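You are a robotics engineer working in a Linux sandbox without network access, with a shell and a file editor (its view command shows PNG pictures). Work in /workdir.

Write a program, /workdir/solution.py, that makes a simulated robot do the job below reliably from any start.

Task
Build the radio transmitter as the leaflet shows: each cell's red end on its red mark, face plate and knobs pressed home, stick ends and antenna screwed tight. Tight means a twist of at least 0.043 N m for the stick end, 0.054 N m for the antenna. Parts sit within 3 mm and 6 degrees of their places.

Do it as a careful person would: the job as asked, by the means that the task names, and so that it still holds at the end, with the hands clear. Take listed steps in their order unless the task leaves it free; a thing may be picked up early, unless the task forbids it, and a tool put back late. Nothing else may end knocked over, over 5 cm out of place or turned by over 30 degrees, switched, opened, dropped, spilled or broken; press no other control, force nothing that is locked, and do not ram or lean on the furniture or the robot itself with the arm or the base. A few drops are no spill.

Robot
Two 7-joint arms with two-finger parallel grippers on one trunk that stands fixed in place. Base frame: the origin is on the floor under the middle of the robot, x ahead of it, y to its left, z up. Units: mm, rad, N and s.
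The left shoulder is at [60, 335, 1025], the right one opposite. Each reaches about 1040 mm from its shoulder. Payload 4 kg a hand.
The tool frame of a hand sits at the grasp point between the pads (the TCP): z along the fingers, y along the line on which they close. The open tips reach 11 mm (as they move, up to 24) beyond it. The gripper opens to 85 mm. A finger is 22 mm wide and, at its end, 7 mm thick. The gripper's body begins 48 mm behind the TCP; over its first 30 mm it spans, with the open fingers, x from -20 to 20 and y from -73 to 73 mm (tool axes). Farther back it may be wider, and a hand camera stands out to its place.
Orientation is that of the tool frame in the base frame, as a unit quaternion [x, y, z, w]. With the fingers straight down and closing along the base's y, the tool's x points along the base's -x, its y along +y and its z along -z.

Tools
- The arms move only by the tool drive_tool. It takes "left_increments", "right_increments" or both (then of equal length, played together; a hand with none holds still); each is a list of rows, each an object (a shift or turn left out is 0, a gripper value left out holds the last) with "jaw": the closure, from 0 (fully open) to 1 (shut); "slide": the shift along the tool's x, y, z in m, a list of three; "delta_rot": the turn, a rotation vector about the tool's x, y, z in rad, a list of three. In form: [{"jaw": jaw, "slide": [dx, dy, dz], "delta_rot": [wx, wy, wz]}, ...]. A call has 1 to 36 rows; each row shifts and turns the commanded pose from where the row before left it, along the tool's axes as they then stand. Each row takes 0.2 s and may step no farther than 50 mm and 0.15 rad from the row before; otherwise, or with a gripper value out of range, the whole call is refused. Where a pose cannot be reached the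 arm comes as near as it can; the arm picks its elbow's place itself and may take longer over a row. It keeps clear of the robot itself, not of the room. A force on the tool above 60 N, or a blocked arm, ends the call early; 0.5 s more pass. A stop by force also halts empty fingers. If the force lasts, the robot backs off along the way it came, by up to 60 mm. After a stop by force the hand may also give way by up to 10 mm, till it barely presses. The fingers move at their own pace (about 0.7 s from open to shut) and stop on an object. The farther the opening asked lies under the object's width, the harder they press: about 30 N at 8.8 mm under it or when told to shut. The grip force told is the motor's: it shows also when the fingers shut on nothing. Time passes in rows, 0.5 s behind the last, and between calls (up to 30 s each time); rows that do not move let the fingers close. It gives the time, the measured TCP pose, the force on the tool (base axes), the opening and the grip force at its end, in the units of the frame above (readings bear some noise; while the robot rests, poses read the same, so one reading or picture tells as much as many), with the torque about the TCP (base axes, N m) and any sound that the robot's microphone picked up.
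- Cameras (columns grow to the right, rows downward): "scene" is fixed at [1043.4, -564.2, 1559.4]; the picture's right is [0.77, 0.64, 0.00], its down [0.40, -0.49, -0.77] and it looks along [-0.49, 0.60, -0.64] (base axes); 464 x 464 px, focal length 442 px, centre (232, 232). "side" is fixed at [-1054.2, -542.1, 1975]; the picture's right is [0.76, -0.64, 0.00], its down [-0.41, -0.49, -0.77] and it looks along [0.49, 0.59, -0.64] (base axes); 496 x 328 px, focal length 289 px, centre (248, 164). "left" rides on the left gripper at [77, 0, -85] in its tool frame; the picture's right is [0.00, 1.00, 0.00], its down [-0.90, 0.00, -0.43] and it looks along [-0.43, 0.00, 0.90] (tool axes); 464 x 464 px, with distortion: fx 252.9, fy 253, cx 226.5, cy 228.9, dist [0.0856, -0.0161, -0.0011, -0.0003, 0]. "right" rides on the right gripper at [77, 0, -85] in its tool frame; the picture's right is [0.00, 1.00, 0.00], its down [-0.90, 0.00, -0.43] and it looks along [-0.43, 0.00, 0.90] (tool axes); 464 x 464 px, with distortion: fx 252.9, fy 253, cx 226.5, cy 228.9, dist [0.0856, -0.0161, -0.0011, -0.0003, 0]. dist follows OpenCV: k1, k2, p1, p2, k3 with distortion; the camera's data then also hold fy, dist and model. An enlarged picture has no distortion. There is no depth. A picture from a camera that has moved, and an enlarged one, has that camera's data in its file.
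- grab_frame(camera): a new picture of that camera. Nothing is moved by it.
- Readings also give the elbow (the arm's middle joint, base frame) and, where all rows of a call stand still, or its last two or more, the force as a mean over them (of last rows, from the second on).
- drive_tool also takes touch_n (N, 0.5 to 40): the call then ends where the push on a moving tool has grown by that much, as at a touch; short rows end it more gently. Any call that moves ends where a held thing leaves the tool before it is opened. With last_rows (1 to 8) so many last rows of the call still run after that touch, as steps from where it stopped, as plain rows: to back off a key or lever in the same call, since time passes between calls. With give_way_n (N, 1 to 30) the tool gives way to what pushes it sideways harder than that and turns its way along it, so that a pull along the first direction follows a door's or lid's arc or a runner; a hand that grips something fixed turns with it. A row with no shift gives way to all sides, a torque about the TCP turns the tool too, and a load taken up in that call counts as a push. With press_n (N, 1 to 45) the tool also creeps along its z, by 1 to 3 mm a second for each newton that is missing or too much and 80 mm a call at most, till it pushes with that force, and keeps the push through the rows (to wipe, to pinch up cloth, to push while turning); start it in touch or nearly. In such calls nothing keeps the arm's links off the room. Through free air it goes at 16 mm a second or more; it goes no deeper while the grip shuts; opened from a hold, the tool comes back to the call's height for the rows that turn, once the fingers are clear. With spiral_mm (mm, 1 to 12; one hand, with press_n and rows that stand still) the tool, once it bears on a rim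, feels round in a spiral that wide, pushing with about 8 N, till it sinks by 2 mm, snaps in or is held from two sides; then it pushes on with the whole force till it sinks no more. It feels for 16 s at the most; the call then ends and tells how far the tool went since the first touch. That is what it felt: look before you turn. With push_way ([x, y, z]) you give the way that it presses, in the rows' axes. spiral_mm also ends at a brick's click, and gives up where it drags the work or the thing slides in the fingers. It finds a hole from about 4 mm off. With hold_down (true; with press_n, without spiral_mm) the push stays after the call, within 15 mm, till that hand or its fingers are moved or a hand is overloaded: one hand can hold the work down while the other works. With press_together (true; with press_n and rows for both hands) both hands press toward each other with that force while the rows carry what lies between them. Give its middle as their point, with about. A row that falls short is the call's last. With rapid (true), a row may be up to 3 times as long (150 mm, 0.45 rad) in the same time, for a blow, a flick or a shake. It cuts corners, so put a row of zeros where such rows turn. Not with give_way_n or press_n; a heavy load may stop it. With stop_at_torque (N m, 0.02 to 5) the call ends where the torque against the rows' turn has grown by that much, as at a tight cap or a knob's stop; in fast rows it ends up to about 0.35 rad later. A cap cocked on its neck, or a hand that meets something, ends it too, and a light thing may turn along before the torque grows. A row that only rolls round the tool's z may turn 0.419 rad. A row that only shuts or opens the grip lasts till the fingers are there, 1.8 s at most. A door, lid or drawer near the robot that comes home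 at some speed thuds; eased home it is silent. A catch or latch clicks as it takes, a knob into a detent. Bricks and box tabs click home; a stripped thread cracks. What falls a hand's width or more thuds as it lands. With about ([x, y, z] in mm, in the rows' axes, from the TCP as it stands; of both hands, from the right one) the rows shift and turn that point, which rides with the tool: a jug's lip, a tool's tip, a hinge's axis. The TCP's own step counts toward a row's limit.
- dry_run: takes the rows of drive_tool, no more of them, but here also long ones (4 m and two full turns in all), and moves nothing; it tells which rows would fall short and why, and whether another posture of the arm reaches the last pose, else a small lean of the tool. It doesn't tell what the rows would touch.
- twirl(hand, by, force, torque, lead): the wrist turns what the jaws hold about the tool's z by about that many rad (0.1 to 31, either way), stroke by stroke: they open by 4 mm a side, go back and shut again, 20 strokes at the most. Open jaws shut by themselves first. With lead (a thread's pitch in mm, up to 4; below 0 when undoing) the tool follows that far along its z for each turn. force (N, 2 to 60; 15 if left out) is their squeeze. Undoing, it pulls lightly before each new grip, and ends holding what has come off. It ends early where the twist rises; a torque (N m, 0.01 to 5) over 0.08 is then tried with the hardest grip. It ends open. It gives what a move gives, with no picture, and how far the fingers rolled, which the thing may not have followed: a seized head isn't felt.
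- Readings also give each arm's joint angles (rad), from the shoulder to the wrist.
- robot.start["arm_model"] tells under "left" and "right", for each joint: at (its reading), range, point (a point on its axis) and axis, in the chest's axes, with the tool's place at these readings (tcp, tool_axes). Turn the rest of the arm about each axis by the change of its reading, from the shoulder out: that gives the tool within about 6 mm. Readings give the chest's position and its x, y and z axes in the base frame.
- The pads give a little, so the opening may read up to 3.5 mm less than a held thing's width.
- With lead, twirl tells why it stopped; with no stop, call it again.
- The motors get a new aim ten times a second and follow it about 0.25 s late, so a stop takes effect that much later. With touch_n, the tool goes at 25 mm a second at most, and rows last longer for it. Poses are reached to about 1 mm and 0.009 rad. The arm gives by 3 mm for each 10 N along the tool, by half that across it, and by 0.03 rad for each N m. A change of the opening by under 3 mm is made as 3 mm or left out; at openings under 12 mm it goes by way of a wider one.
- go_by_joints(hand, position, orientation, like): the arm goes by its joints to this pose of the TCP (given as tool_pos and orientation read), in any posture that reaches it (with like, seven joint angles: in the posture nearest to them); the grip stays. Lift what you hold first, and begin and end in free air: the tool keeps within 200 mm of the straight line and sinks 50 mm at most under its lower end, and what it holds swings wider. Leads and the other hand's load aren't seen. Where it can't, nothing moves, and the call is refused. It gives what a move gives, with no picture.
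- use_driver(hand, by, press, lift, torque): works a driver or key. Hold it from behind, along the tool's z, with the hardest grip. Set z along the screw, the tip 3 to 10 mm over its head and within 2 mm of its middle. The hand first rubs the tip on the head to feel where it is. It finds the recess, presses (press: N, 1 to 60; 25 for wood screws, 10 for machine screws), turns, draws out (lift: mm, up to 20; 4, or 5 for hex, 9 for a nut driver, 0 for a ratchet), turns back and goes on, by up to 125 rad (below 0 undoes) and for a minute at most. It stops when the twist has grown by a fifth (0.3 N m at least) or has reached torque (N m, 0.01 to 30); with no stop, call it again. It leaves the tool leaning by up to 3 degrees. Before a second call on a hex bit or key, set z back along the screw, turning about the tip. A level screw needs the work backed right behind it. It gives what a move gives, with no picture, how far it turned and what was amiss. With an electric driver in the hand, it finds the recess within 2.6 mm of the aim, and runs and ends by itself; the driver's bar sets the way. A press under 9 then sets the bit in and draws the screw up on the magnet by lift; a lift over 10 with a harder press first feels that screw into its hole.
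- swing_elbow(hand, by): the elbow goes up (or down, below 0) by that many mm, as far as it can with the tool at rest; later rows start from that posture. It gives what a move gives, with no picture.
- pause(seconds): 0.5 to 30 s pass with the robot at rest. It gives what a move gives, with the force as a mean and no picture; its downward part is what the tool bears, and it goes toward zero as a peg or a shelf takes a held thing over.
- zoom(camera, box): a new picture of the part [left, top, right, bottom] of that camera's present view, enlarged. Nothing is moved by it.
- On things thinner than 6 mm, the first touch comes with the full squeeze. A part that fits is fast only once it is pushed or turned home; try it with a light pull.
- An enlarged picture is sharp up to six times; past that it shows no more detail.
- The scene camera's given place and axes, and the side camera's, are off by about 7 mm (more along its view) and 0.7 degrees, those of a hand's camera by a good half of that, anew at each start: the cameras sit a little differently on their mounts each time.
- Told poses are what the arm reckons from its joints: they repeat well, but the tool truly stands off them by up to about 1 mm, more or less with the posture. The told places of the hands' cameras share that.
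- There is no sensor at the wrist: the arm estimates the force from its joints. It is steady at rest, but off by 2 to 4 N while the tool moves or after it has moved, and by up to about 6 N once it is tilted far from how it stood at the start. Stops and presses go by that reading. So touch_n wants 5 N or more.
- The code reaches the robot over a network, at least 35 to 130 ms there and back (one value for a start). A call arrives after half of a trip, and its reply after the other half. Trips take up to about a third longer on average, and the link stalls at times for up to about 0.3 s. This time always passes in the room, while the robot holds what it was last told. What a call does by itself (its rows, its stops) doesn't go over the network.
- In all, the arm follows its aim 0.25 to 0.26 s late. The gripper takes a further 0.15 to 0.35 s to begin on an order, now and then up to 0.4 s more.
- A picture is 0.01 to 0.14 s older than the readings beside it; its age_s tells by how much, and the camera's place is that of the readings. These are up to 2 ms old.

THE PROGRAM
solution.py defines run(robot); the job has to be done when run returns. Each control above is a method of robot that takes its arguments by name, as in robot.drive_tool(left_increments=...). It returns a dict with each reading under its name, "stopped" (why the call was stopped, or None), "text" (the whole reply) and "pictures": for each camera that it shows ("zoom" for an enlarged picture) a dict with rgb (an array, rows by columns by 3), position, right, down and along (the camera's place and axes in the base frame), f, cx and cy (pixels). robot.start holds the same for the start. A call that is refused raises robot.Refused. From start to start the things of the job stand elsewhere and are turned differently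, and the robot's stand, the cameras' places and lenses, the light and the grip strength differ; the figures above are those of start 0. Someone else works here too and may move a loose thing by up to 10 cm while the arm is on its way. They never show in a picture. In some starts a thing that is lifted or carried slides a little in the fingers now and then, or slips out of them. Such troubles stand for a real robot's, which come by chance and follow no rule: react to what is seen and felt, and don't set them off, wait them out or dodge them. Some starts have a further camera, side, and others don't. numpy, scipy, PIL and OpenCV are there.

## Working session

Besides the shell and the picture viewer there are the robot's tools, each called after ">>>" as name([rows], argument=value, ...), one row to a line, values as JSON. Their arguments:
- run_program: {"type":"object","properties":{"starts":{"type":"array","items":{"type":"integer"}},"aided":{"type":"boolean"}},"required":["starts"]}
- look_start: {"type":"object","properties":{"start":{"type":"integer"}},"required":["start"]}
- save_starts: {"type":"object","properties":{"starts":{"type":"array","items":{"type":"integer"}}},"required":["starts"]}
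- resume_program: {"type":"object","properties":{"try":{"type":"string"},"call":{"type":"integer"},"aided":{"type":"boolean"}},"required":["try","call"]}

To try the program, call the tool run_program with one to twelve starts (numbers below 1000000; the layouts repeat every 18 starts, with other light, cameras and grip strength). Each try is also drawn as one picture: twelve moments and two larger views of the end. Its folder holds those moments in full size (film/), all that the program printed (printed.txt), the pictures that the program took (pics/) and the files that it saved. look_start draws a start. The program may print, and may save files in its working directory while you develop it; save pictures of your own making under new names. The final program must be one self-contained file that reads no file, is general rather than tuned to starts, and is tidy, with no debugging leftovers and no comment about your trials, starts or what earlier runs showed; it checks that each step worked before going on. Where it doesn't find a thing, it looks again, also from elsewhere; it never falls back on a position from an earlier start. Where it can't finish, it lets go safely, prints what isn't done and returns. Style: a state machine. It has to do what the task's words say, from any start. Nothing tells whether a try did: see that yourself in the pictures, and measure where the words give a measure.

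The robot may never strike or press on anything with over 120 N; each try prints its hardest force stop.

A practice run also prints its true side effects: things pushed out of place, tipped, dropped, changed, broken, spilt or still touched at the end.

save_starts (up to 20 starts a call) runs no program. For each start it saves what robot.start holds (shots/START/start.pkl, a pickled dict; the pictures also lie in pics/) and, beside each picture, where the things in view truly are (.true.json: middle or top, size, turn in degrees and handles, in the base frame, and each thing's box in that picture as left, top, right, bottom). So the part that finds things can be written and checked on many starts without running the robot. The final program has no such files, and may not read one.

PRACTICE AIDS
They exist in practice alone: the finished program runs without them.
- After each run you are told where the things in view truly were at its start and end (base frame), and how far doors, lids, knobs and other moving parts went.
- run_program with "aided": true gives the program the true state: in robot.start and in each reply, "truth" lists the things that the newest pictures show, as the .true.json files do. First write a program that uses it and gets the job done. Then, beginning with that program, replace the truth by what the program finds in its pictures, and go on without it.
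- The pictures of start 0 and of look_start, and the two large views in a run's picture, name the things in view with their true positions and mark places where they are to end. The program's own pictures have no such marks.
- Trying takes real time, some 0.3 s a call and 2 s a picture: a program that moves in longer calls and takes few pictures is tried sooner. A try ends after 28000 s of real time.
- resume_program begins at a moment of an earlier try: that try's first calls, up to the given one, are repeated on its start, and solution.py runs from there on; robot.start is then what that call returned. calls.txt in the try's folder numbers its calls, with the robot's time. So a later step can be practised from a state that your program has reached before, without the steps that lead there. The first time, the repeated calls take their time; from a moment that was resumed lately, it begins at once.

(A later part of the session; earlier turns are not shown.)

View /workdir/v/a.png

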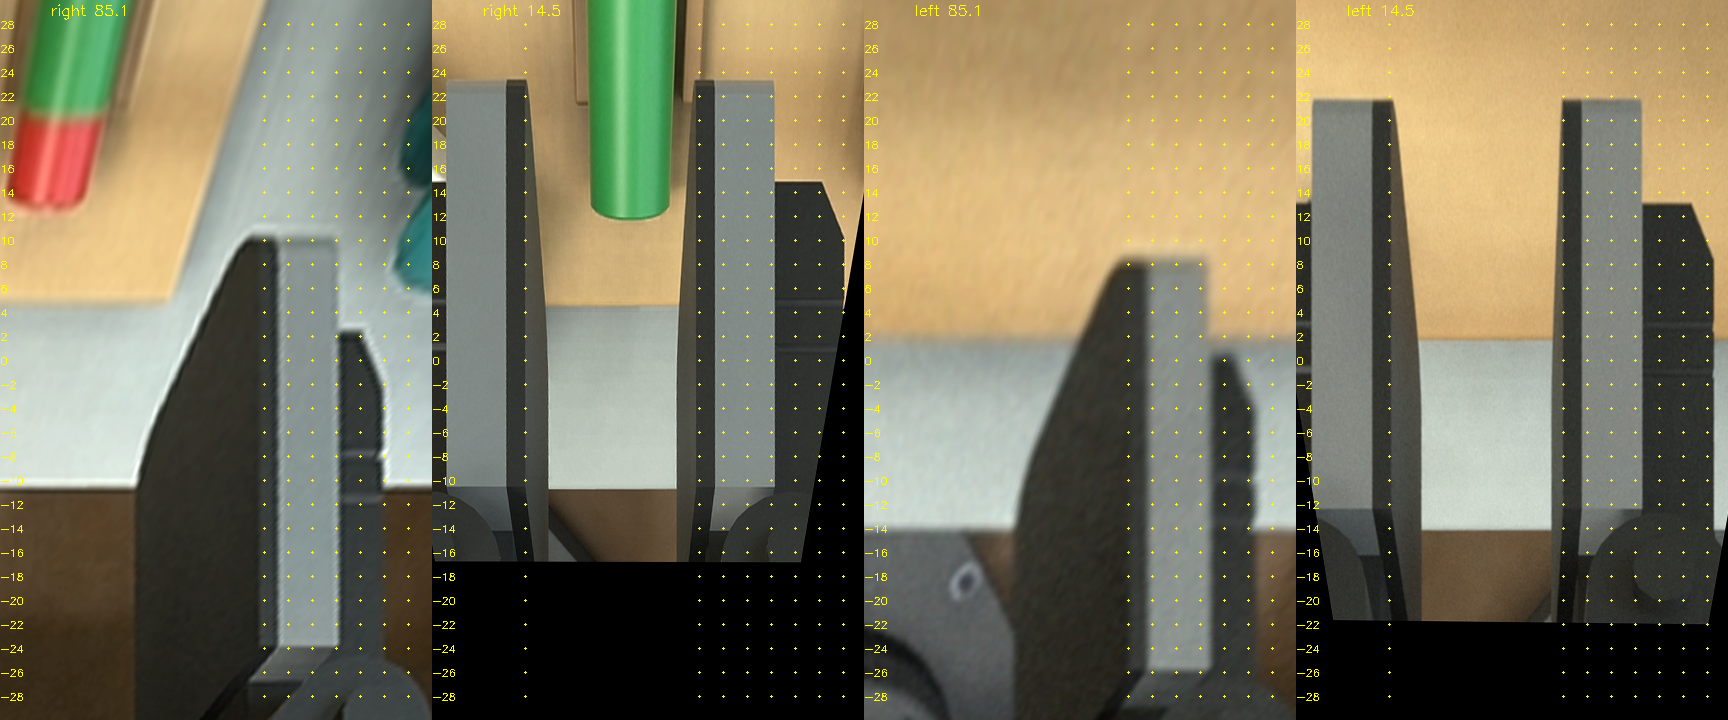

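```bash
cd /workdir; ls; ls dev; cat dev/kin.py; cat dev/xarm.py; cat solution.py
```

```text
dev
pics
runs
shots
solution.py
start0
v
__pycache__
base.py
dv.py
geo1.py
geo2.py
geo3.py
kin.py
mont.py
p_case.pkl
p_case2.pkl
t1.py
xarm.py
import numpy as np, cv2, pickle, os, time
from scipy.spatial.transform import Rotation as Rot

UP = np.array([0., 0., 1.])
DOWN = np.diag([-1., 1., -1.])


def unit(v):
    return v / np.linalg.norm(v, axis=-1, keepdims=True)


def rotv(v):
    return cv2.Rodrigues(np.asarray(v, float))[0]


def rotvec(R):
    return Rot.from_matrix(R).as_rotvec()


def rx(deg):
    return rotv([np.radians(deg), 0, 0])


def ry(deg):
    return rotv([0, np.radians(deg), 0])


def rz(deg):
    return rotv([0, 0, np.radians(deg)])


def swing(a, b):
    axis = np.cross(a, b)
    s = np.linalg.norm(axis)
    return axis / s * np.arctan2(s, a @ b) if s > 1e-9 else np.zeros(3)


def zyz(R):
    return (np.arctan2(R[..., 1, 2], R[..., 0, 2]), np.arccos(np.clip(R[..., 2, 2], -1, 1)),
            np.arctan2(R[..., 2, 1], -R[..., 2, 0]))


def wrap(a):
    return (a + np.pi) % (2 * np.pi) - np.pi


class Kinematics:
    def __init__(self, model, chest):
        pts, axes = np.array(model['point'], float), np.array(model['axis'], float)
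        tcp, tool = np.array(model['tcp'], float), np.array(model['tool_axes'], float).T
        self.shoulder = np.array([pts[0, 0], pts[0, 1], pts[1, 2]]) + chest
        self.upper, self.fore = np.linalg.norm(pts[3] - pts[1]), np.linalg.norm(pts[5] - pts[3])
        self.hand = np.linalg.norm(tcp - pts[5])
        self.side = np.sign(self.shoulder[1])
        for i in range(6, -1, -1):
            back = rotv(-axes[i] * model['at'][i])
            axes[i + 1:] = axes[i + 1:] @ back.T
            tool = back @ tool
        self.sign = np.round([axes[i, 1 if i % 2 else 2] for i in range(7)])
        self.tool0 = np.round(tool)
        self.limit = np.array(model['range'], float)

    def frame(self, p, R):
        d = p - self.hand * R[..., 2] - self.shoulder
        n = np.linalg.norm(d, axis=-1, keepdims=True)
        d = d / n
        up = unit(UP - d * d[..., 2:])
        return d, up, self.side * np.cross(up, d), n

    def swivel(self, p, R, elbow):
        _, up, out, _ = self.frame(p, R)
        return np.arctan2((elbow - self.shoulder) @ out, (elbow - self.shoulder) @ up)

    def joints(self, p, R, psi):
        d, up, out, n = self.frame(p, R)
        m = np.clip(n, 150, self.upper + self.fore - 0.01)
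        a = (self.upper ** 2 - self.fore ** 2 + m * m) / (2 * m)
        e = up * np.cos(psi) + out * np.sin(psi)
        elbow = a * d + np.sqrt(self.upper ** 2 - a * a) * e
        u, f, ax = unit(elbow), unit(m * d - elbow), np.cross(e, d)
        q1, q2, q3 = zyz(np.stack([np.cross(ax, u), ax, u], -1))
        q5, q6, q7 = zyz(np.stack([np.cross(ax, f), ax, f], -2) @ R @ self.tool0.T)
        q4 = np.arccos(np.clip((u * f).sum(-1), -1, 1))
        return np.stack([q1, q2, q3, q4, q5, q6, q7], -1) * self.sign, n[..., 0]
from kin import *
np.set_printoptions(precision=2,suppress=True,linewidth=200)
a_ = np.arctan2(0.43, 0.903)
CAMR = np.array([[0, 1, 0], [-np.cos(a_), 0, -np.sin(a_)], [-np.sin(a_), 0, np.cos(a_)]]).T
CAMP = np.array([77., 0, -85])
def tool(yaw, lean=0, towards=0):
    """yaw about z, then leaning so that the fingers point towards that heading"""
    return rz(towards) @ ry(-lean) @ rz(yaw - towards) @ DOWN
class XA:
    def __init__(s, robot, h, log):
        s.r, s.h, s.log = robot, h, log
        s.k = Kinematics(robot.start['arm_model'][h], np.array(robot.start['chest position']))
        s.take(robot.start); s.cmd = s.p.copy(), s.R.copy(); s.shots = {}
    def take(s, r):
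        h = s.h; s.last = r
        s.p = np.array(r[h + '_tool_pos']); s.R = Rot.from_quat(r[h + '_orientation']).as_matrix()
        s.q = np.array(r[h + '_joint angles']); s.psi = s.k.swivel(s.p, s.R, np.array(r[h + '_elbow']))
        s.F = np.array(r[h + '_ft_force']); s.M = np.array(r[h + '_moment']); s.w = r[h + '_width']; s.g = r[h + '_grasp_force']
    def rep(s, tag):
        print(s.h[0], tag, 't %.1f' % s.last['time'], s.p.round(1), 'e', (s.p - s.cmd[0]).round(1), np.degrees(rotvec(s.R @ s.cmd[1].T)).round(1), 'psi %.0f' % np.degrees(s.psi), 'q', s.q[3:].round(1), 'F', s.F, 'M', s.M, 'w', s.w, s.g, s.last['stopped'] or '', file=s.log, flush=True)
    def jump(s, p, R, psi=20):
        q, n = s.k.joints(np.array(p, float), R, np.radians(psi))
        s.take(s.r.go_by_joints(hand=s.h, position=list(map(float, p)), orientation=Rot.from_matrix(R).as_quat().tolist(), like=q.tolist()))
        s.cmd = np.array(p, float), R; s.rep('jump')
    def path(s, p, R, step=45., turn=0.14):
        p0, R0 = s.cmd; p = np.array(p, float)
        sw = swing(R0[:, 2], R[:, 2]); M = (rotv(sw) @ R0).T @ R
        phi0 = np.arctan2(M[1, 0], M[0, 0]); best = None
        for phi in (phi0, phi0 - 2 * np.pi * np.sign(phi0)):
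            n = max(1, int(np.ceil(np.linalg.norm(p - p0) / step)), int(np.ceil((np.linalg.norm(sw) + abs(phi)) / turn)))
            t = np.arange(1, n + 1) / n
            P = p0 + t[:, None] * (p - p0); RR = np.array([rotv(sw * u) @ R0 @ rotv([0, 0, phi * u]) for u in t])
            q, d = s.k.joints(P, RR, s.psi)
            q7 = np.unwrap(np.r_[s.q[6], q[:, 6]])
            c = max(0, np.abs(q7).max() - 2.9) * 100 + abs(phi)
            if best is None or c < best[0]: best = c, P, RR
        return list(zip(best[1], best[2]))
    def follow(s, poses, jaw=None, tag='go', **kw):
        p0, R0 = s.cmd; rows = []
        for p, R in poses:
            row = {'slide': (R0.T @ (p - p0) / 1000).tolist(), 'delta_rot': rotvec(R0.T @ R).tolist()}
            if jaw is not None: row['jaw'] = float(jaw)
            rows.append(row); p0, R0 = p, R
        for i in range(0, len(rows), 36):
            s.take(s.r.drive_tool(**{s.h + '_increments': rows[i:i + 36]}, **kw))
            s.cmd = poses[min(i + 35, len(rows) - 1)]
            s.rep(tag)
            extra = [l for l in s.last['text'].split('\n') if not l.startswith(('left_', 'right_', 'time', 'chest', 'left joints', 'right joints'))]
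            if extra: print('    ', extra, file=s.log, flush=True)
            if s.last['stopped'] or 'out of reach' in s.last['text']: s.cmd = s.p.copy(), s.R.copy(); break
    def go(s, p, R=None, step=45., turn=0.14, **kw):
        s.follow(s.path(p, s.cmd[1] if R is None else R, step, turn), **kw)
    def jaw(s, w):
        s.follow([s.cmd], jaw=np.clip(1 - w / 85., 0, 1), tag='jaw')
    def px(s, P):
        q = (s.R @ CAMR).T @ (np.array(P, float) - s.p - s.R @ CAMP)
        return 226.5 + 252.9 * q[0] / q[2], 228.9 + 253 * q[1] / q[2], q[2]
    def zoom(s, box, name):
        r = s.r.zoom(camera=s.h, box=[int(b) for b in box]); pic = r['pictures']['zoom']
        pic.update(tool_p=s.p, tool_R=s.R, hand=s.h, w=s.w, truth=r.get('truth'))
        cv2.imwrite(name + '.png', pic['rgb'][:, :, ::-1]); pickle.dump(pic, open(name + '.pkl', 'wb'))
        A = np.c_[pic['right'], pic['down'], pic['along']]
        print('   pic', name, (s.R.T @ (pic['position'] - s.p)).round(1), np.degrees(rotvec(s.R.T @ A @ CAMR.T)), file=s.log, flush=True)
        return pic
    def zoom_at(s, P, mm, name):
        u, v, d = s.px(P); hw = min(232, max(39, 252.9 * mm / d / 2))
        u = np.clip(u, hw, 464 - hw); v = np.clip(v, hw, 464 - hw)
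        return s.zoom([u - hw, v - hw, u + hw, v + hw], name)
    def aim(s, P, dist, R, off=0):
        ray = R @ CAMR @ np.array([0, -np.sin(np.radians(off)), np.cos(np.radians(off))])
        s.go(np.array(P, float) - dist * ray - R @ CAMP, R)
import sys; sys.path.insert(0,'/workdir/dev')
from xarm import *
def run(robot):
    log=open('log.txt','w')
    L,R=XA(robot,'left',log),XA(robot,'right',log)
    y0=[t for t in robot.start['truth'] if t['name']=='face plate'][0]['centre'][1]-205
    R.jump([450,-380,1000],tool(-150))
    L.jump([450,380,1000],tool(150))
    for A,sg in ((R,-1),(L,1)):
        h=A.h[0]
        A.go([560,sg*200,950],tool(sg*180,25))
        for k in range(6): A.go(A.cmd[0]+[0.3,0,0])
        A.follow([A.cmd]*3)
        for w in (85,42,14):
            A.jaw(w); A.zoom([20,190,444,464],f'{h}_fing{w}')
            if w<20: A.zoom_at([*(A.p+A.R@[0,0,10])],45,f'{h}_fingz')
        A.jaw(0)
        for i,y in enumerate((200,0)):
            A.go([620,y0+sg*y,960],tool(sg*180,25)); A.zoom([0,0,464,464],f'{h}_ov{i}')
        C=np.array([685,y0,765.])
        for i,(Rt,d,off) in enumerate(((tool(sg*180,25),260,12),(tool(sg*120,25,sg*-30),260,12),(tool(sg*70,25,sg*-20),260,12),(tool(0,15),260,12),(tool(sg*240,25,sg*-20),260,12))):
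            A.aim(C,d,Rt,off)
            A.zoom_at(C,250,f'{h}_case{i}')
            for j,(dx,dy) in enumerate(((-45,-42),(-45,42),(45,-42),(45,42))):
                A.zoom_at(C+[dx,dy,0],120,f'{h}_case{i}_{j}')
        if sg>0:
            C=np.array([710,y0+205,767.])
            for i,(Rt,d,off) in enumerate(((tool(sg*180,25),260,12),(tool(sg*90,25,sg*-20),260,12),(tool(0,15),260,12))):
                A.aim(C,d,Rt,off)
                A.zoom_at(C,250,f'{h}_plate{i}')
                for j,(dx,dy) in enumerate(((-45,-42),(-45,42),(45,-42),(45,42))):
                    A.zoom_at(C+[dx,dy,0],120,f'{h}_plate{i}_{j}')
        else:
            for n,P,s in (('gimbal',[528,-151,778],80),('radio',[705,-270,762],60),('disp',[689,-192,765],75),('cell',[570,-204,761],90),('stick',[609,-127,759],40),('ant',[780,-277,796],110)):
                for i,Rt in enumerate((tool(-180,25),tool(-90,25,10),tool(0,25))):
                    A.aim(P,250,Rt,12); A.zoom_at(P,s,f'{h}_{n}{i}')
        A.go([450,sg*380,1000],tool(sg*150))
    # the right gripper seen by the left camera
    R.go([520,-60,960],tool(-180,0))
    for i,(Rt) in enumerate((tool(90,60,-90),)):
        L.aim(R.p+[0,0,40],330,Rt,12)
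        for j,(yaw,w) in enumerate(((-180,85),(-90,85),(-90,42),(-90,14),(-270,14))):
            R.go(R.cmd[0],tool(yaw)); R.jaw(w)
            pic=L.zoom_at(R.p+[0,0,60],260,f'grip{j}'); pickle.dump((R.p,R.R,R.w),open(f'grip{j}_pose.pkl','wb'))
            L.zoom_at(R.p+[0,0,10],130,f'gripz{j}')
```

```bash
cd /workdir; cat dev/dv.py; cat dev/mont.py; cat v/all.txt | head -60
```

```text
import sys; sys.path.insert(0,'/workdir/dev')
from xarm import *
from scipy.optimize import least_squares
from scipy.ndimage import map_coordinates, gaussian_filter1d
class V:
        p = pickle.load(open(path if path.endswith('.pkl') else path + '.pkl', 'rb')); s.pic = p; s.name=path
        s.rgb = p['rgb']; s.c0 = np.array(p['position'], float)
        A = np.c_[p['right'], p['down'], p['along']]; u, _, vt = np.linalg.svd(A); s.A0 = u @ vt
        s.f0, s.cx, s.cy = p['f'], p['cx'], p['cy']; s.hand = p.get('hand'); s.cal(np.zeros(7))
        s.lum = s.rgb.astype(np.float32).mean(2)
    def cal(s, x):
        s.c = s.c0 + s.A0 @ x[:3]; s.A = s.A0 @ rotv(x[3:6]); s.f = s.f0 * (1 + (x[6] if len(x) > 6 else 0))
    def proj(s, P):
        q = (np.asarray(P, float) - s.c) @ s.A
        return q[..., :2] / q[..., 2:] * s.f + [s.cx, s.cy]
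    def ray(s, uv):
        uv = np.asarray(uv, float)
        return unit(np.concatenate([(uv - [s.cx, s.cy]) / s.f, np.ones(uv.shape[:-1] + (1,))], -1) @ s.A.T)
    def hit(s, uv, z):
        d = s.ray(uv); return s.c + d * ((z - s.c[2]) / d[..., 2:])
    def ortho(s, cx, cy, z, hx, hy, k=5, grid=10):
        X, Y = np.meshgrid(cx + hx - np.arange(int(2 * hx * k)) / k, cy + hy - np.arange(int(2 * hy * k)) / k, indexing='ij')
        uv = s.proj(np.stack([X, Y, np.full_like(X, z)], -1)).astype(np.float32)
        im = cv2.remap(s.rgb[:, :, ::-1], uv[..., 0], uv[..., 1], cv2.INTER_CUBIC)
        for a in np.arange(-int(hx / grid) * grid, hx + 1, grid):
            cv2.putText(im, str(int(a)), (0, int((hx - a) * k)), 0, 0.35, (0, 255, 255))
            for b in np.arange(-int(hy / grid) * grid, hy + 1, grid):
                cv2.circle(im, (int((hy - b) * k), int((hx - a) * k)), 1, (0, 255, 255), -1)
        for b in np.arange(-int(hy / grid) * grid, hy + 1, grid): cv2.putText(im, str(int(b)), (int((hy - b) * k), 10), 0, 0.35, (0, 255, 255))
        return im

def seg(a, b, n, m=1.5):
    a, b = np.array(a, float), np.array(b, float); L = np.linalg.norm(b - a); t = np.linspace(m / L, 1 - m / L, n)[:, None]
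    return a + t * (b - a), np.tile((b - a) / L, (n, 1))
def rect(cx, cy, hx, hy, z, n=6, m=1.5):
    c = [(cx + hx, cy - hy, z), (cx + hx, cy + hy, z), (cx - hx, cy + hy, z), (cx - hx, cy - hy, z)]
    e = [seg(c[i], c[(i + 1) % 4], n, m) for i in range(4)]
    return np.vstack([a for a, _ in e]), np.vstack([b for _, b in e])
def circ(cx, cy, r, z, n=16):
    a = np.arange(n) * 2 * np.pi / n
    return np.c_[cx + r * np.cos(a), cy + r * np.sin(a), np.full(n, z)], np.c_[-np.sin(a), np.cos(a), np.zeros(n)]
def measure(v, P, T, pol, L, img=None):
    """pol=+1: brighter inside (left of the tangent seen from above)"""
    img = v.lum if img is None else img
    uv = v.proj(P); t = unit(v.proj(P + 0.1 * T) - uv); n = np.c_[-t[:, 1], t[:, 0]]   # outward
    s = np.arange(-L - 2, L + 2.01, 0.5)
    Q = uv[:, None, None] + s[None, :, None, None] * n[:, None, None] + np.array([-2, -1, 0, 1, 2.])[None, None, :, None] * t[:, None, None]
    pr = map_coordinates(img, [Q[..., 1] - 0.5, Q[..., 0] - 0.5], order=1, mode='nearest').mean(2)
    g = -gaussian_filter1d(pr, 1.5, axis=1, order=1) * 2 * np.asarray(pol)[..., None]
    w = g * np.exp(-0.5 * (s / (0.8 * L)) ** 2); w[:, :4] = w[:, -4:] = -1e9
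    i = w.argmax(1); r = np.arange(len(i))
    for _ in range(2): i = np.clip(i + (g[r, i + 1] > g[r, i]) - 1 * (g[r, i - 1] > g[r, i]), 2, len(s) - 3)
    a, b, c = g[r, i - 1], g[r, i], g[r, i + 1]
    d = s[i] + 0.5 * np.clip(0.5 * (a - c) / np.minimum(a - 2 * b + c, -1e-6), -1, 1)
    H, W = img.shape
    ok = (b > 2.0) & (b >= a) & (b >= c) & (Q[..., 0].min((1, 2)) > 0) & (Q[..., 0].max((1, 2)) < W) & (Q[..., 1].min((1, 2)) > 0) & (Q[..., 1].max((1, 2)) < H)
    return uv + d[:, None] * n, n, ok
def ba(views, build, p0, fixed, Ls=(4, 2.5, 1.5, 1, 1), prior={}, pose_free=False, camfix=None):
    """build(p, view) -> P,T,pol. p: dict. cameras: p['l0'..'l6'], p['r0'..]"""
    p = dict(p0)
    for h in 'lr':
        for i in range(7): p.setdefault(f'{h}{i}', 0.)
    groups = sorted({(v.hand, tuple(v.c0.round(0))) for v in views})
    for v in views: v.g = groups.index((v.hand, tuple(v.c0.round(0))))
    if pose_free:
        for g in range(len(groups)):
            for i in range(6): p.setdefault(f'g{g}_{i}', 0.)
    keys = [k for k in p if k not in fixed and not (k[0] in 'lr' and k[1:].isdigit() and (camfix or k[0] not in {v.hand[0] for v in views}))]
    def setcam(v, q):
        x = np.array([q[f'{v.hand[0]}{i}'] for i in range(7)]) * [1, 1, 1, 1e-3, 1e-3, 1e-3, 1e-3]
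        if pose_free: x[:6] += np.array([q[f'g{v.g}_{i}'] for i in range(6)]) * [1, 1, 1, 1e-3, 1e-3, 1e-3]
        v.cal(x)
    for L in Ls:
        obs = []
        for v in views:
            setcam(v, p); P, T, pol = build(p, v); k = v.f / np.linalg.norm(P.mean(0) - v.c)
            m, n, ok = measure(v, P, T, pol, max(2, L * k)); obs.append((m, n, ok & (pol != 0), k))
        def res(x):
            q = dict(p); q.update(zip(keys, x)); out = []; cache = {}
            for v, (m, n, ok, k) in zip(views, obs):
                setcam(v, q)
                if v.g not in cache: cache[v.g] = build(q, v)[0]
                out.append(((v.proj(cache[v.g][ok]) - m[ok]) * n[ok]).sum(1) / k)
            out.append([0.01 * (q[k] - p0.get(k, 0)) / prior.get(k, 0.1 if k[0] == 'g' and k[1].isdigit() else 5) for k in keys])
            return np.concatenate(out)
        r = least_squares(res, [p[k] for k in keys], loss='cauchy', f_scale=0.15 * L, max_nfev=8)
        p.update(zip(keys, r.x)); print('L', L, 'n', len(r.fun), 'med', np.median(abs(r.fun)).round(3), 'p80', np.percentile(abs(r.fun), 80).round(3))
    res(r.x)
    return p
def draw(v, P, col=(0, 255, 255), im=None, k=2):
    if im is None: im = cv2.resize(v.rgb[:, :, ::-1], None, fx=k, fy=k, interpolation=cv2.INTER_CUBIC)
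    for u in v.proj(P) * k:
        if abs(u).max() < 1e4: cv2.circle(im, (int(u[0]), int(u[1])), 1, col, -1)
    return im
import sys,cv2,numpy as np
out,nc=sys.argv[1],int(sys.argv[2])
ims=[cv2.imread(f) for f in sys.argv[3:]]
h=max(i.shape[0] for i in ims); w=max(i.shape[1] for i in ims)
L=[]
for f,i in zip(sys.argv[3:],ims):
    c=np.zeros((h,w,3),np.uint8); c[:i.shape[0],:i.shape[1]]=i
    cv2.putText(c,f.split('/')[-1][:-4],(4,14),0,0.5,(0,255,255),1); L.append(c)
while len(L)%nc: L.append(np.zeros((h,w,3),np.uint8))
cv2.imwrite(out,np.vstack([np.hstack(L[i:i+nc]) for i in range(0,len(L),nc)]))
== 0 [433.9, 152.5, 1101.0] [439.3, -319.4, 1056.8] [-0.1, 0.1, 1024.9] ['scene', 'right', 'left', 'side'] 252.9 (464, 464, 3)
   antenna [780.0, -277.0, 796.0] [14.0, 14.0, 88.0] -90.0 0 [752.0, 840.0]
   display module [689.0, -192.0, 765.0] [54.0, 26.0, 26.0] -43.0 0 [752.0, 778.0]
   face plate [710.0, 200.0, 774.0] [170.0, 180.0, 21.0] -90.0 0 [764.0, 785.0]
   folded teal t-shirt [638.0, -435.0, 771.0] [215.0, 244.0, 21.0] -89.0 0 [761.0, 781.0]
   folded teal t-shirt [647.0, -442.0, 750.0] [215.0, 244.0, 21.0] -91.0 0 [738.0, 762.0]
   gear grease jar [590.0, 370.0, 769.0] [46.0, 46.0, 59.0] -90.0 0 [740.0, 799.0]
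   menu knob [565.0, 22.0, 760.0] [27.0, 27.0, 16.0] 162.0 0 [752.0, 768.0]
   radio module [705.0, -270.0, 762.0] [22.0, 40.0, 21.0] -6.0 0 [752.0, 773.0]
   round cell [570.0, -266.0, 761.0] [65.0, 18.0, 18.0] -180.0 10 [750.0, 771.0]
   round cell [570.0, -204.0, 761.0] [65.0, 18.0, 18.0] 0.0 10 [750.0, 771.0]
   stick end [609.0, -127.0, 759.0] [15.0, 15.0, 25.0] 28.0 86 [751.0, 767.0]
   stick end [660.0, -277.0, 759.0] [15.0, 15.0, 25.0] 163.0 86 [751.0, 767.0]
   stick gimbal [528.0, -151.0, 778.0] [42.0, 42.0, 53.0] 56.0 0 [752.0, 805.0]
   stick gimbal [765.0, -220.0, 778.0] [42.0, 42.0, 53.0] -94.0 0 [752.0, 805.0]
   trim knob [534.0, 237.0, 760.0] [16.0, 16.0, 17.0] 114.0 0 [752.0, 769.0]
   trim knob [597.0, 191.0, 760.0] [16.0, 16.0, 17.0] 18.0 0 [752.0, 769.0]
== 1 [430.8, 160.4, 1067.6] [478.6, -257.3, 1017.2] [0.0, -0.0, 1024.9] ['scene', 'right', 'left', 'side'] 252.9 (464, 464, 3)
   antenna [780.0, -227.0, 796.0] [14.0, 14.0, 88.0] -90.0 0 [752.0, 840.0]
   display module [699.0, -144.0, 765.0] [54.0, 26.0, 26.0] -8.0 0 [752.0, 778.0]
   face plate [710.0, 250.0, 774.0] [170.0, 180.0, 21.0] -90.0 0 [764.0, 785.0]
   folded teal t-shirt [638.0, -385.0, 771.0] [215.0, 244.0, 21.0] -89.0 0 [761.0, 781.0]
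   folded teal t-shirt [647.0, -392.0, 750.0] [215.0, 244.0, 21.0] -91.0 0 [738.0, 762.0]
   menu knob [533.0, 108.0, 760.0] [27.0, 27.0, 16.0] -136.0 0 [752.0, 768.0]
   radio module [726.0, -208.0, 762.0] [22.0, 40.0, 21.0] -30.0 0 [752.0, 773.0]
   round cell [570.0, -216.0, 761.0] [65.0, 18.0, 18.0] -180.0 10 [750.0, 771.0]
   round cell [570.0, -154.0, 761.0] [65.0, 18.0, 18.0] 0.0 10 [750.0, 771.0]
   stick end [533.0, -118.0, 759.0] [15.0, 15.0, 25.0] 107.0 86 [751.0, 767.0]
   stick end [565.0, 0.0, 759.0] [15.0, 15.0, 25.0] 52.0 86 [751.0, 767.0]
   stick gimbal [736.0, -82.0, 778.0] [42.0, 42.0, 53.0] 32.0 0 [752.0, 805.0]
   stick gimbal [806.0, -167.0, 778.0] [42.0, 42.0, 53.0] -31.0 0 [752.0, 805.0]
   transmitter building board [665.0, 45.0, 752.0] [600.0, 290.0, 24.0] -90.0 0 [740.0, 764.0]
   trim knob [529.0, 323.0, 760.0] [16.0, 16.0, 17.0] -123.0 0 [752.0, 769.0]
   trim knob [592.0, 187.0, 760.0] [16.0, 16.0, 17.0] -162.0 0 [752.0, 769.0]
== 2 [425.2, 175.0, 1067.4] [421.3, -185.5, 1074.3] [-0.0, 0.0, 1024.8] ['scene', 'right', 'left', 'side'] 252.9 (464, 464, 3)
   antenna [780.0, -227.0, 796.0] [14.0, 14.0, 88.0] -90.0 0 [752.0, 840.0]
   display module [700.0, -115.0, 765.0] [54.0, 26.0, 26.0] -93.0 0 [752.0, 778.0]
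   face plate [710.0, 250.0, 774.0] [170.0, 180.0, 21.0] -90.0 0 [764.0, 785.0]
   gear grease jar [590.0, 420.0, 769.0] [46.0, 46.0, 59.0] -90.0 0 [740.0, 799.0]
   menu knob [521.0, -2.0, 760.0] [27.0, 27.0, 16.0] 96.0 0 [752.0, 768.0]
   radio module [632.0, -189.0, 762.0] [22.0, 40.0, 21.0] 174.0 0 [752.0, 773.0]
   round cell [570.0, -216.0, 761.0] [65.0, 18.0, 18.0] -180.0 10 [750.0, 771.0]
   round cell [570.0, -154.0, 761.0] [65.0, 18.0, 18.0] 0.0 10 [750.0, 771.0]
   stick end [564.0, -64.0, 759.0] [15.0, 15.0, 25.0] 66.0 85 [748.0, 770.0]
   stick end [801.0, -140.0, 759.0] [15.0, 15.0, 25.0] 26.0 87 [748.0, 770.0]
   stick gimbal [708.0, -202.0, 778.0] [42.0, 42.0, 53.0] 155.0 0 [752.0, 805.0]
   stick gimbal [830.0, -77.0, 774.0] [42.0, 42.0, 53.0] 131.0 16 [740.0, 807.0]
   transmitter building board [665.0, 45.0, 752.0] [600.0, 290.0, 24.0] -90.0 0 [740.0, 764.0]
   transmitter case [685.0, 45.0, 775.0] [170.0, 180.0, 47.0] -90.0 0 [752.0, 799.0]
   trim knob [528.0, 197.0, 760.0] [16.0, 16.0, 17.0] 60.0 0 [752.0, 769.0]
   trim knob [537.0, 368.0, 748.0] [16.0, 16.0, 17.0] 0.0 90 [737.0, 759.0]
== 3 [435.5, 147.0, 1091.6] [414.0, -200.5, 1096.7] [0.1, -0.1, 1024.8] ['scene', 'right', 'left', 'side'] 252.9 (464, 464, 3)
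   antenna [780.0, -227.0, 796.0] [14.0, 14.0, 88.0] -90.0 0 [752.0, 840.0]
   display module [700.0, -115.0, 765.0] [54.0, 26.0, 26.0] -93.0 0 [752.0, 778.0]
   face plate [710.0, 250.0, 774.0] [170.0, 180.0, 21.0] -90.0 0 [764.0, 785.0]
   folded teal t-shirt [638.0, -385.0, 771.0] [215.0, 244.0, 21.0] -89.0 0 [761.0, 781.0]
   menu knob [556.0, 32.0, 760.0] [27.0, 27.0, 16.0] 169.0 0 [752.0, 768.0]
   radio module [688.0, -192.0, 762.0] [22.0, 40.0, 21.0] 41.0 0 [752.0, 773.0]
   round cell [570.0, -216.0, 761.0] [65.0, 18.0, 18.0] -180.0 10 [750.0, 771.0]
   round cell [570.0, -154.0, 761.0] [65.0, 18.0, 18.0] 0.0 10 [750.0, 771.0]
```

View /workdir/start0/pics/000_scene.png

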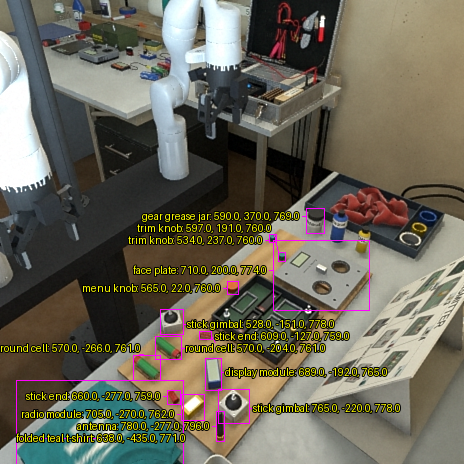

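```bash
cd /workdir; ls runs runs/005_start0 runs/003_start0 | head -250 | tr '\n' ' '; cat shots/0/pics/*scene.true.json | head -c 2500; python3 -c "
import pickle;s=pickle.load(open('shots/0/start.pkl','rb'));print(list(s.keys()))"
```

```text
runs: 002_start0 003_start0 004_start0 004_start10 004_start13 004_start7 005_start0  runs/003_start0: ant_obl.pkl ant_obl.png ant_top.pkl ant_top.png calls.txt case_obl.pkl case_obl.png case_obl_00.pkl case_obl_00.png case_obl_01.pkl case_obl_01.png case_obl_10.pkl case_obl_10.png case_obl_11.pkl case_obl_11.png case_side.pkl case_side.png case_side_00.pkl case_side_00.png case_side_01.pkl case_side_01.png case_side_10.pkl case_side_10.png case_side_11.pkl case_side_11.png case_top.pkl case_top.png case_top_00.pkl case_top_00.png case_top_01.pkl case_top_01.png case_top_10.pkl case_top_10.png case_top_11.pkl case_top_11.png cell_obl.pkl cell_obl.png cell_top.pkl cell_top.png disp_obl.pkl disp_obl.png disp_top.pkl disp_top.png film film.png gimbal_obl.pkl gimbal_obl.png gimbal_top.pkl gimbal_top.png leaf.pkl leaf.png leaf_00.pkl leaf_00.png leaf_01.pkl leaf_01.png leaf_02.pkl leaf_02.png leaf_10.pkl leaf_10.png leaf_11.pkl leaf_11.png leaf_12.pkl leaf_12.png leaf_20.pkl leaf_20.png leaf_21.pkl leaf_21.png leaf_22.pkl leaf_22.png menu_obl.pkl menu_obl.png menu_top.pkl menu_top.png pics plate_obl.pkl plate_obl.png plate_obl_0.pkl plate_obl_0.png plate_obl_1.pkl plate_obl_1.png plate_top.pkl plate_top.png plate_top_00.pkl plate_top_00.png plate_top_01.pkl plate_top_01.png plate_top_10.pkl plate_top_10.png plate_top_11.pkl plate_top_11.png printed.txt radio_obl.pkl radio_obl.png radio_top.pkl radio_top.png solution.py stick_end.pkl stick_end.png stick_end2.pkl stick_end2.png stick_obl.pkl stick_obl.png stick_top.pkl stick_top.png trim_obl.pkl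 trim_obl.png trim_top.pkl trim_top.png  runs/005_start0: calls.txt film film.png grip0.pkl grip0.png grip0_pose.pkl grip1.pkl grip1.png grip1_pose.pkl grip2.pkl grip2.png grip2_pose.pkl grip3.pkl grip3.png grip3_pose.pkl grip4.pkl grip4.png grip4_pose.pkl gripz0.pkl gripz0.png gripz1.pkl gripz1.png gripz2.pkl gripz2.png gripz3.pkl gripz3.png gripz4.pkl gripz4.png l_case0.pkl l_case0.png l_case0_0.pkl l_case0_0.png l_case0_1.pkl l_case0_1.png l_case0_2.pkl l_case0_2.png l_case0_3.pkl l_case0_3.png l_case1.pkl l_case1.png l_case1_0.pkl l_case1_0.png l_case1_1.pkl l_case1_1.png l_case1_2.pkl l_case1_2.png l_case1_3.pkl l_case1_3.png l_case2.pkl l_case2.png l_case2_0.pkl l_case2_0.png l_case2_1.pkl l_case2_1.png l_case2_2.pkl l_case2_2.png l_case2_3.pkl l_case2_3.png l_case3.pkl l_case3.png l_case3_0.pkl l_case3_0.png l_case3_1.pkl l_case3_1.png l_case3_2.pkl l_case3_2.png l_case3_3.pkl l_case3_3.png l_case4.pkl l_case4.png l_case4_0.pkl l_case4_0.png l_case4_1.pkl l_case4_1.png l_case4_2.pkl l_case4_2.png l_case4_3.pkl l_case4_3.png l_fing14.pkl l_fing14.png l_fing42.pkl l_fing42.png l_fing85.pkl l_fing85.png l_fingz.pkl l_fingz.png l_ov0.pkl l_ov0.png l_ov1.pkl l_ov1.png l_plate0.pkl l_plate0.png l_plate0_0.pkl l_plate0_0.png l_plate0_1.pkl l_plate0_1.png l_plate0_2.pkl l_plate0_2.png l_plate0_3.pkl l_plate0_3.png l_plate1.pkl l_plate1.png l_plate1_0.pkl l_plate1_0.png l_plate1_1.pkl l_plate1_1.png l_plate1_2.pkl l_plate1_2.png l_plate1_3.pkl l_plate1_3.png l_plate2.pkl l_plate2.png l_plate2_0.pkl l_plate2_0.png l_plate2_1.pkl l_plate2_1.png l_plate2_2.pkl l_plate2_2.png l_plate2_3.pkl l_plate2_3.png log.txt pics printed.txt r_ant0.pkl r_ant0.png r_ant1.pkl r_ant1.png r_ant2.pkl r_ant2.png r_case0.pkl {"time_s": 0.0, "things": [{"name": "stick gimbal", "centre": [528.0, -151.0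, 778.0], "size": [42.0, 42.0, 53.0], "yaw": 56.0, "tilt": 0, "foot_top_z": [752.0, 805.0], "box": [160, 309, 183, 334]}, {"name": "stick gimbal", "centre": [765.0, -220.0, 778.0], "size": [42.0, 42.0, 53.0], "yaw": -94.0, "tilt": 0, "foot_top_z": [752.0, 805.0], "box": [218, 389, 249, 423]}, {"name": "radio module", "centre": [705.0, -270.0, 762.0], "size": [22.0, 40.0, 21.0], "yaw": -6.0, "tilt": 0, "foot_top_z": [752.0, 773.0], "box": [181, 394, 204, 420]}, {"name": "display module", "centre": [689.0, -192.0, 765.0], "size": [54.0, 26.0, 26.0], "yaw": -43.0, "tilt": 0, "foot_top_z": [752.0, 778.0], "box": [205, 358, 221, 390]}, {"name": "round cell", "centre": [570.0, -204.0, 761.0], "size": [65.0, 18.0, 18.0], "yaw": 0.0, "tilt": 10, "foot_top_z": [750.0, 771.0], "box": [155, 336, 181, 359]}, {"name": "round cell", "centre": [570.0, -266.0, 761.0], "size": [65.0, 18.0, 18.0], "yaw": -180.0, "tilt": 10, "foot_top_z": [750.0, 771.0], "box": [133, 355, 160, 380]}, {"name": "stick end", "centre": [609.0, -127.0, 759.0], "size": [15.0, 15.0, 25.0], "yaw": 28.0, "tilt": 86, "foot_top_z": [751.0, 767.0], "box": [199, 331, 211, 339]}, {"name": "stick end", "centre": [660.0, -277.0, 759.0], "size": [15.0, 15.0, 25.0], "yaw": 163.0, "tilt": 86, "foot_top_z": [751.0, 767.0], "box": [167, 390, 180, 404]}, {"name": "trim knob", "centre": [534.0, 237.0, 760.0], "size": [16.0, 16.0, 17.0], "yaw": 114.0, "tilt": 0, "foot_top_z": [752.0, 769.0], "box": [269, 234, 276, 242]}, {"name": "trim knob", "centre": [597.0, 191.0, 760.0], "size": [16.0, 16.0, 17.0], "yaw": 18.0, "tilt": 0, "foot_top_z": [752.0, 769.0], "box": [278, 252, 285, 261]}, {"name": "face plate", "centre": [710.0, 200.0, 774.0], "size": [170.0, 180.0, 21.0], "yaw": -90.0, "tilt": 0, "foot_top_z": [764.0, 785.0], "box":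 [273, 240, 369, 310]}, {"name": "menu knob", "centre": [565.0, 22.0, 760.0], "size": [27.0, 27.0, 16.0], "yaw": 162.0, "tilt": 0, "foot_top_z": [752.0, 768.0], "box": [227, 281, 238, 294]}, {"name": "antenna", "centre": [780.0, -277.0, 796.0], "size": [14.0, 14.0, 88.0], "yaw": -90.0, "tilt": 0, "foot_top_z": [752.0, 840.0], "box": [216, 411, 224, 441]}, {"name": "folded teal t-shirt", "centre": [638.0, -435.0, 771.0], "size": [215.0, 244.0, 21.0], "yaw": -89.0, "tilt": 0, "foot_top_z": [761.0, 781.0], "box": [16, 380, 183, 464]}, {"name": "folded teal t-shirt", "centre": [647.0, -442.0, 750.0], "size": [215.0, 244['stopped', 'text', 'time', 'left_tool_pos', 'left_orientation', 'left_ft_force', 'left_moment', 'left_width', 'left_grasp_force', 'left_joint angles', 'left_elbow', 'right_tool_pos', 'right_orientation', 'right_ft_force', 'right_moment', 'right_width', 'right_grasp_force', 'right_joint angles', 'right_elbow', 'chest position', 'chest axes', 'pictures', 'arm_model']
```

```bash
cd /workdir/runs/005_start0; python3 ../../dev/mont.py ../../v/m1.png 3 r_ov0.png r_ov1.png l_ov0.png r_case0.png r_case1.png l_plate0.png; cd ../003_start0;  python3 ../../dev/mont.py ../../v/m2.png 4 gimbal_obl.png radio_obl.png disp_obl.png cell_obl.png stick_obl.png stick_end.png stick_end2.png ant_obl.png menu_obl.png trim_obl.png case_obl.png plate_obl.png
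```

```text
(no output)
```

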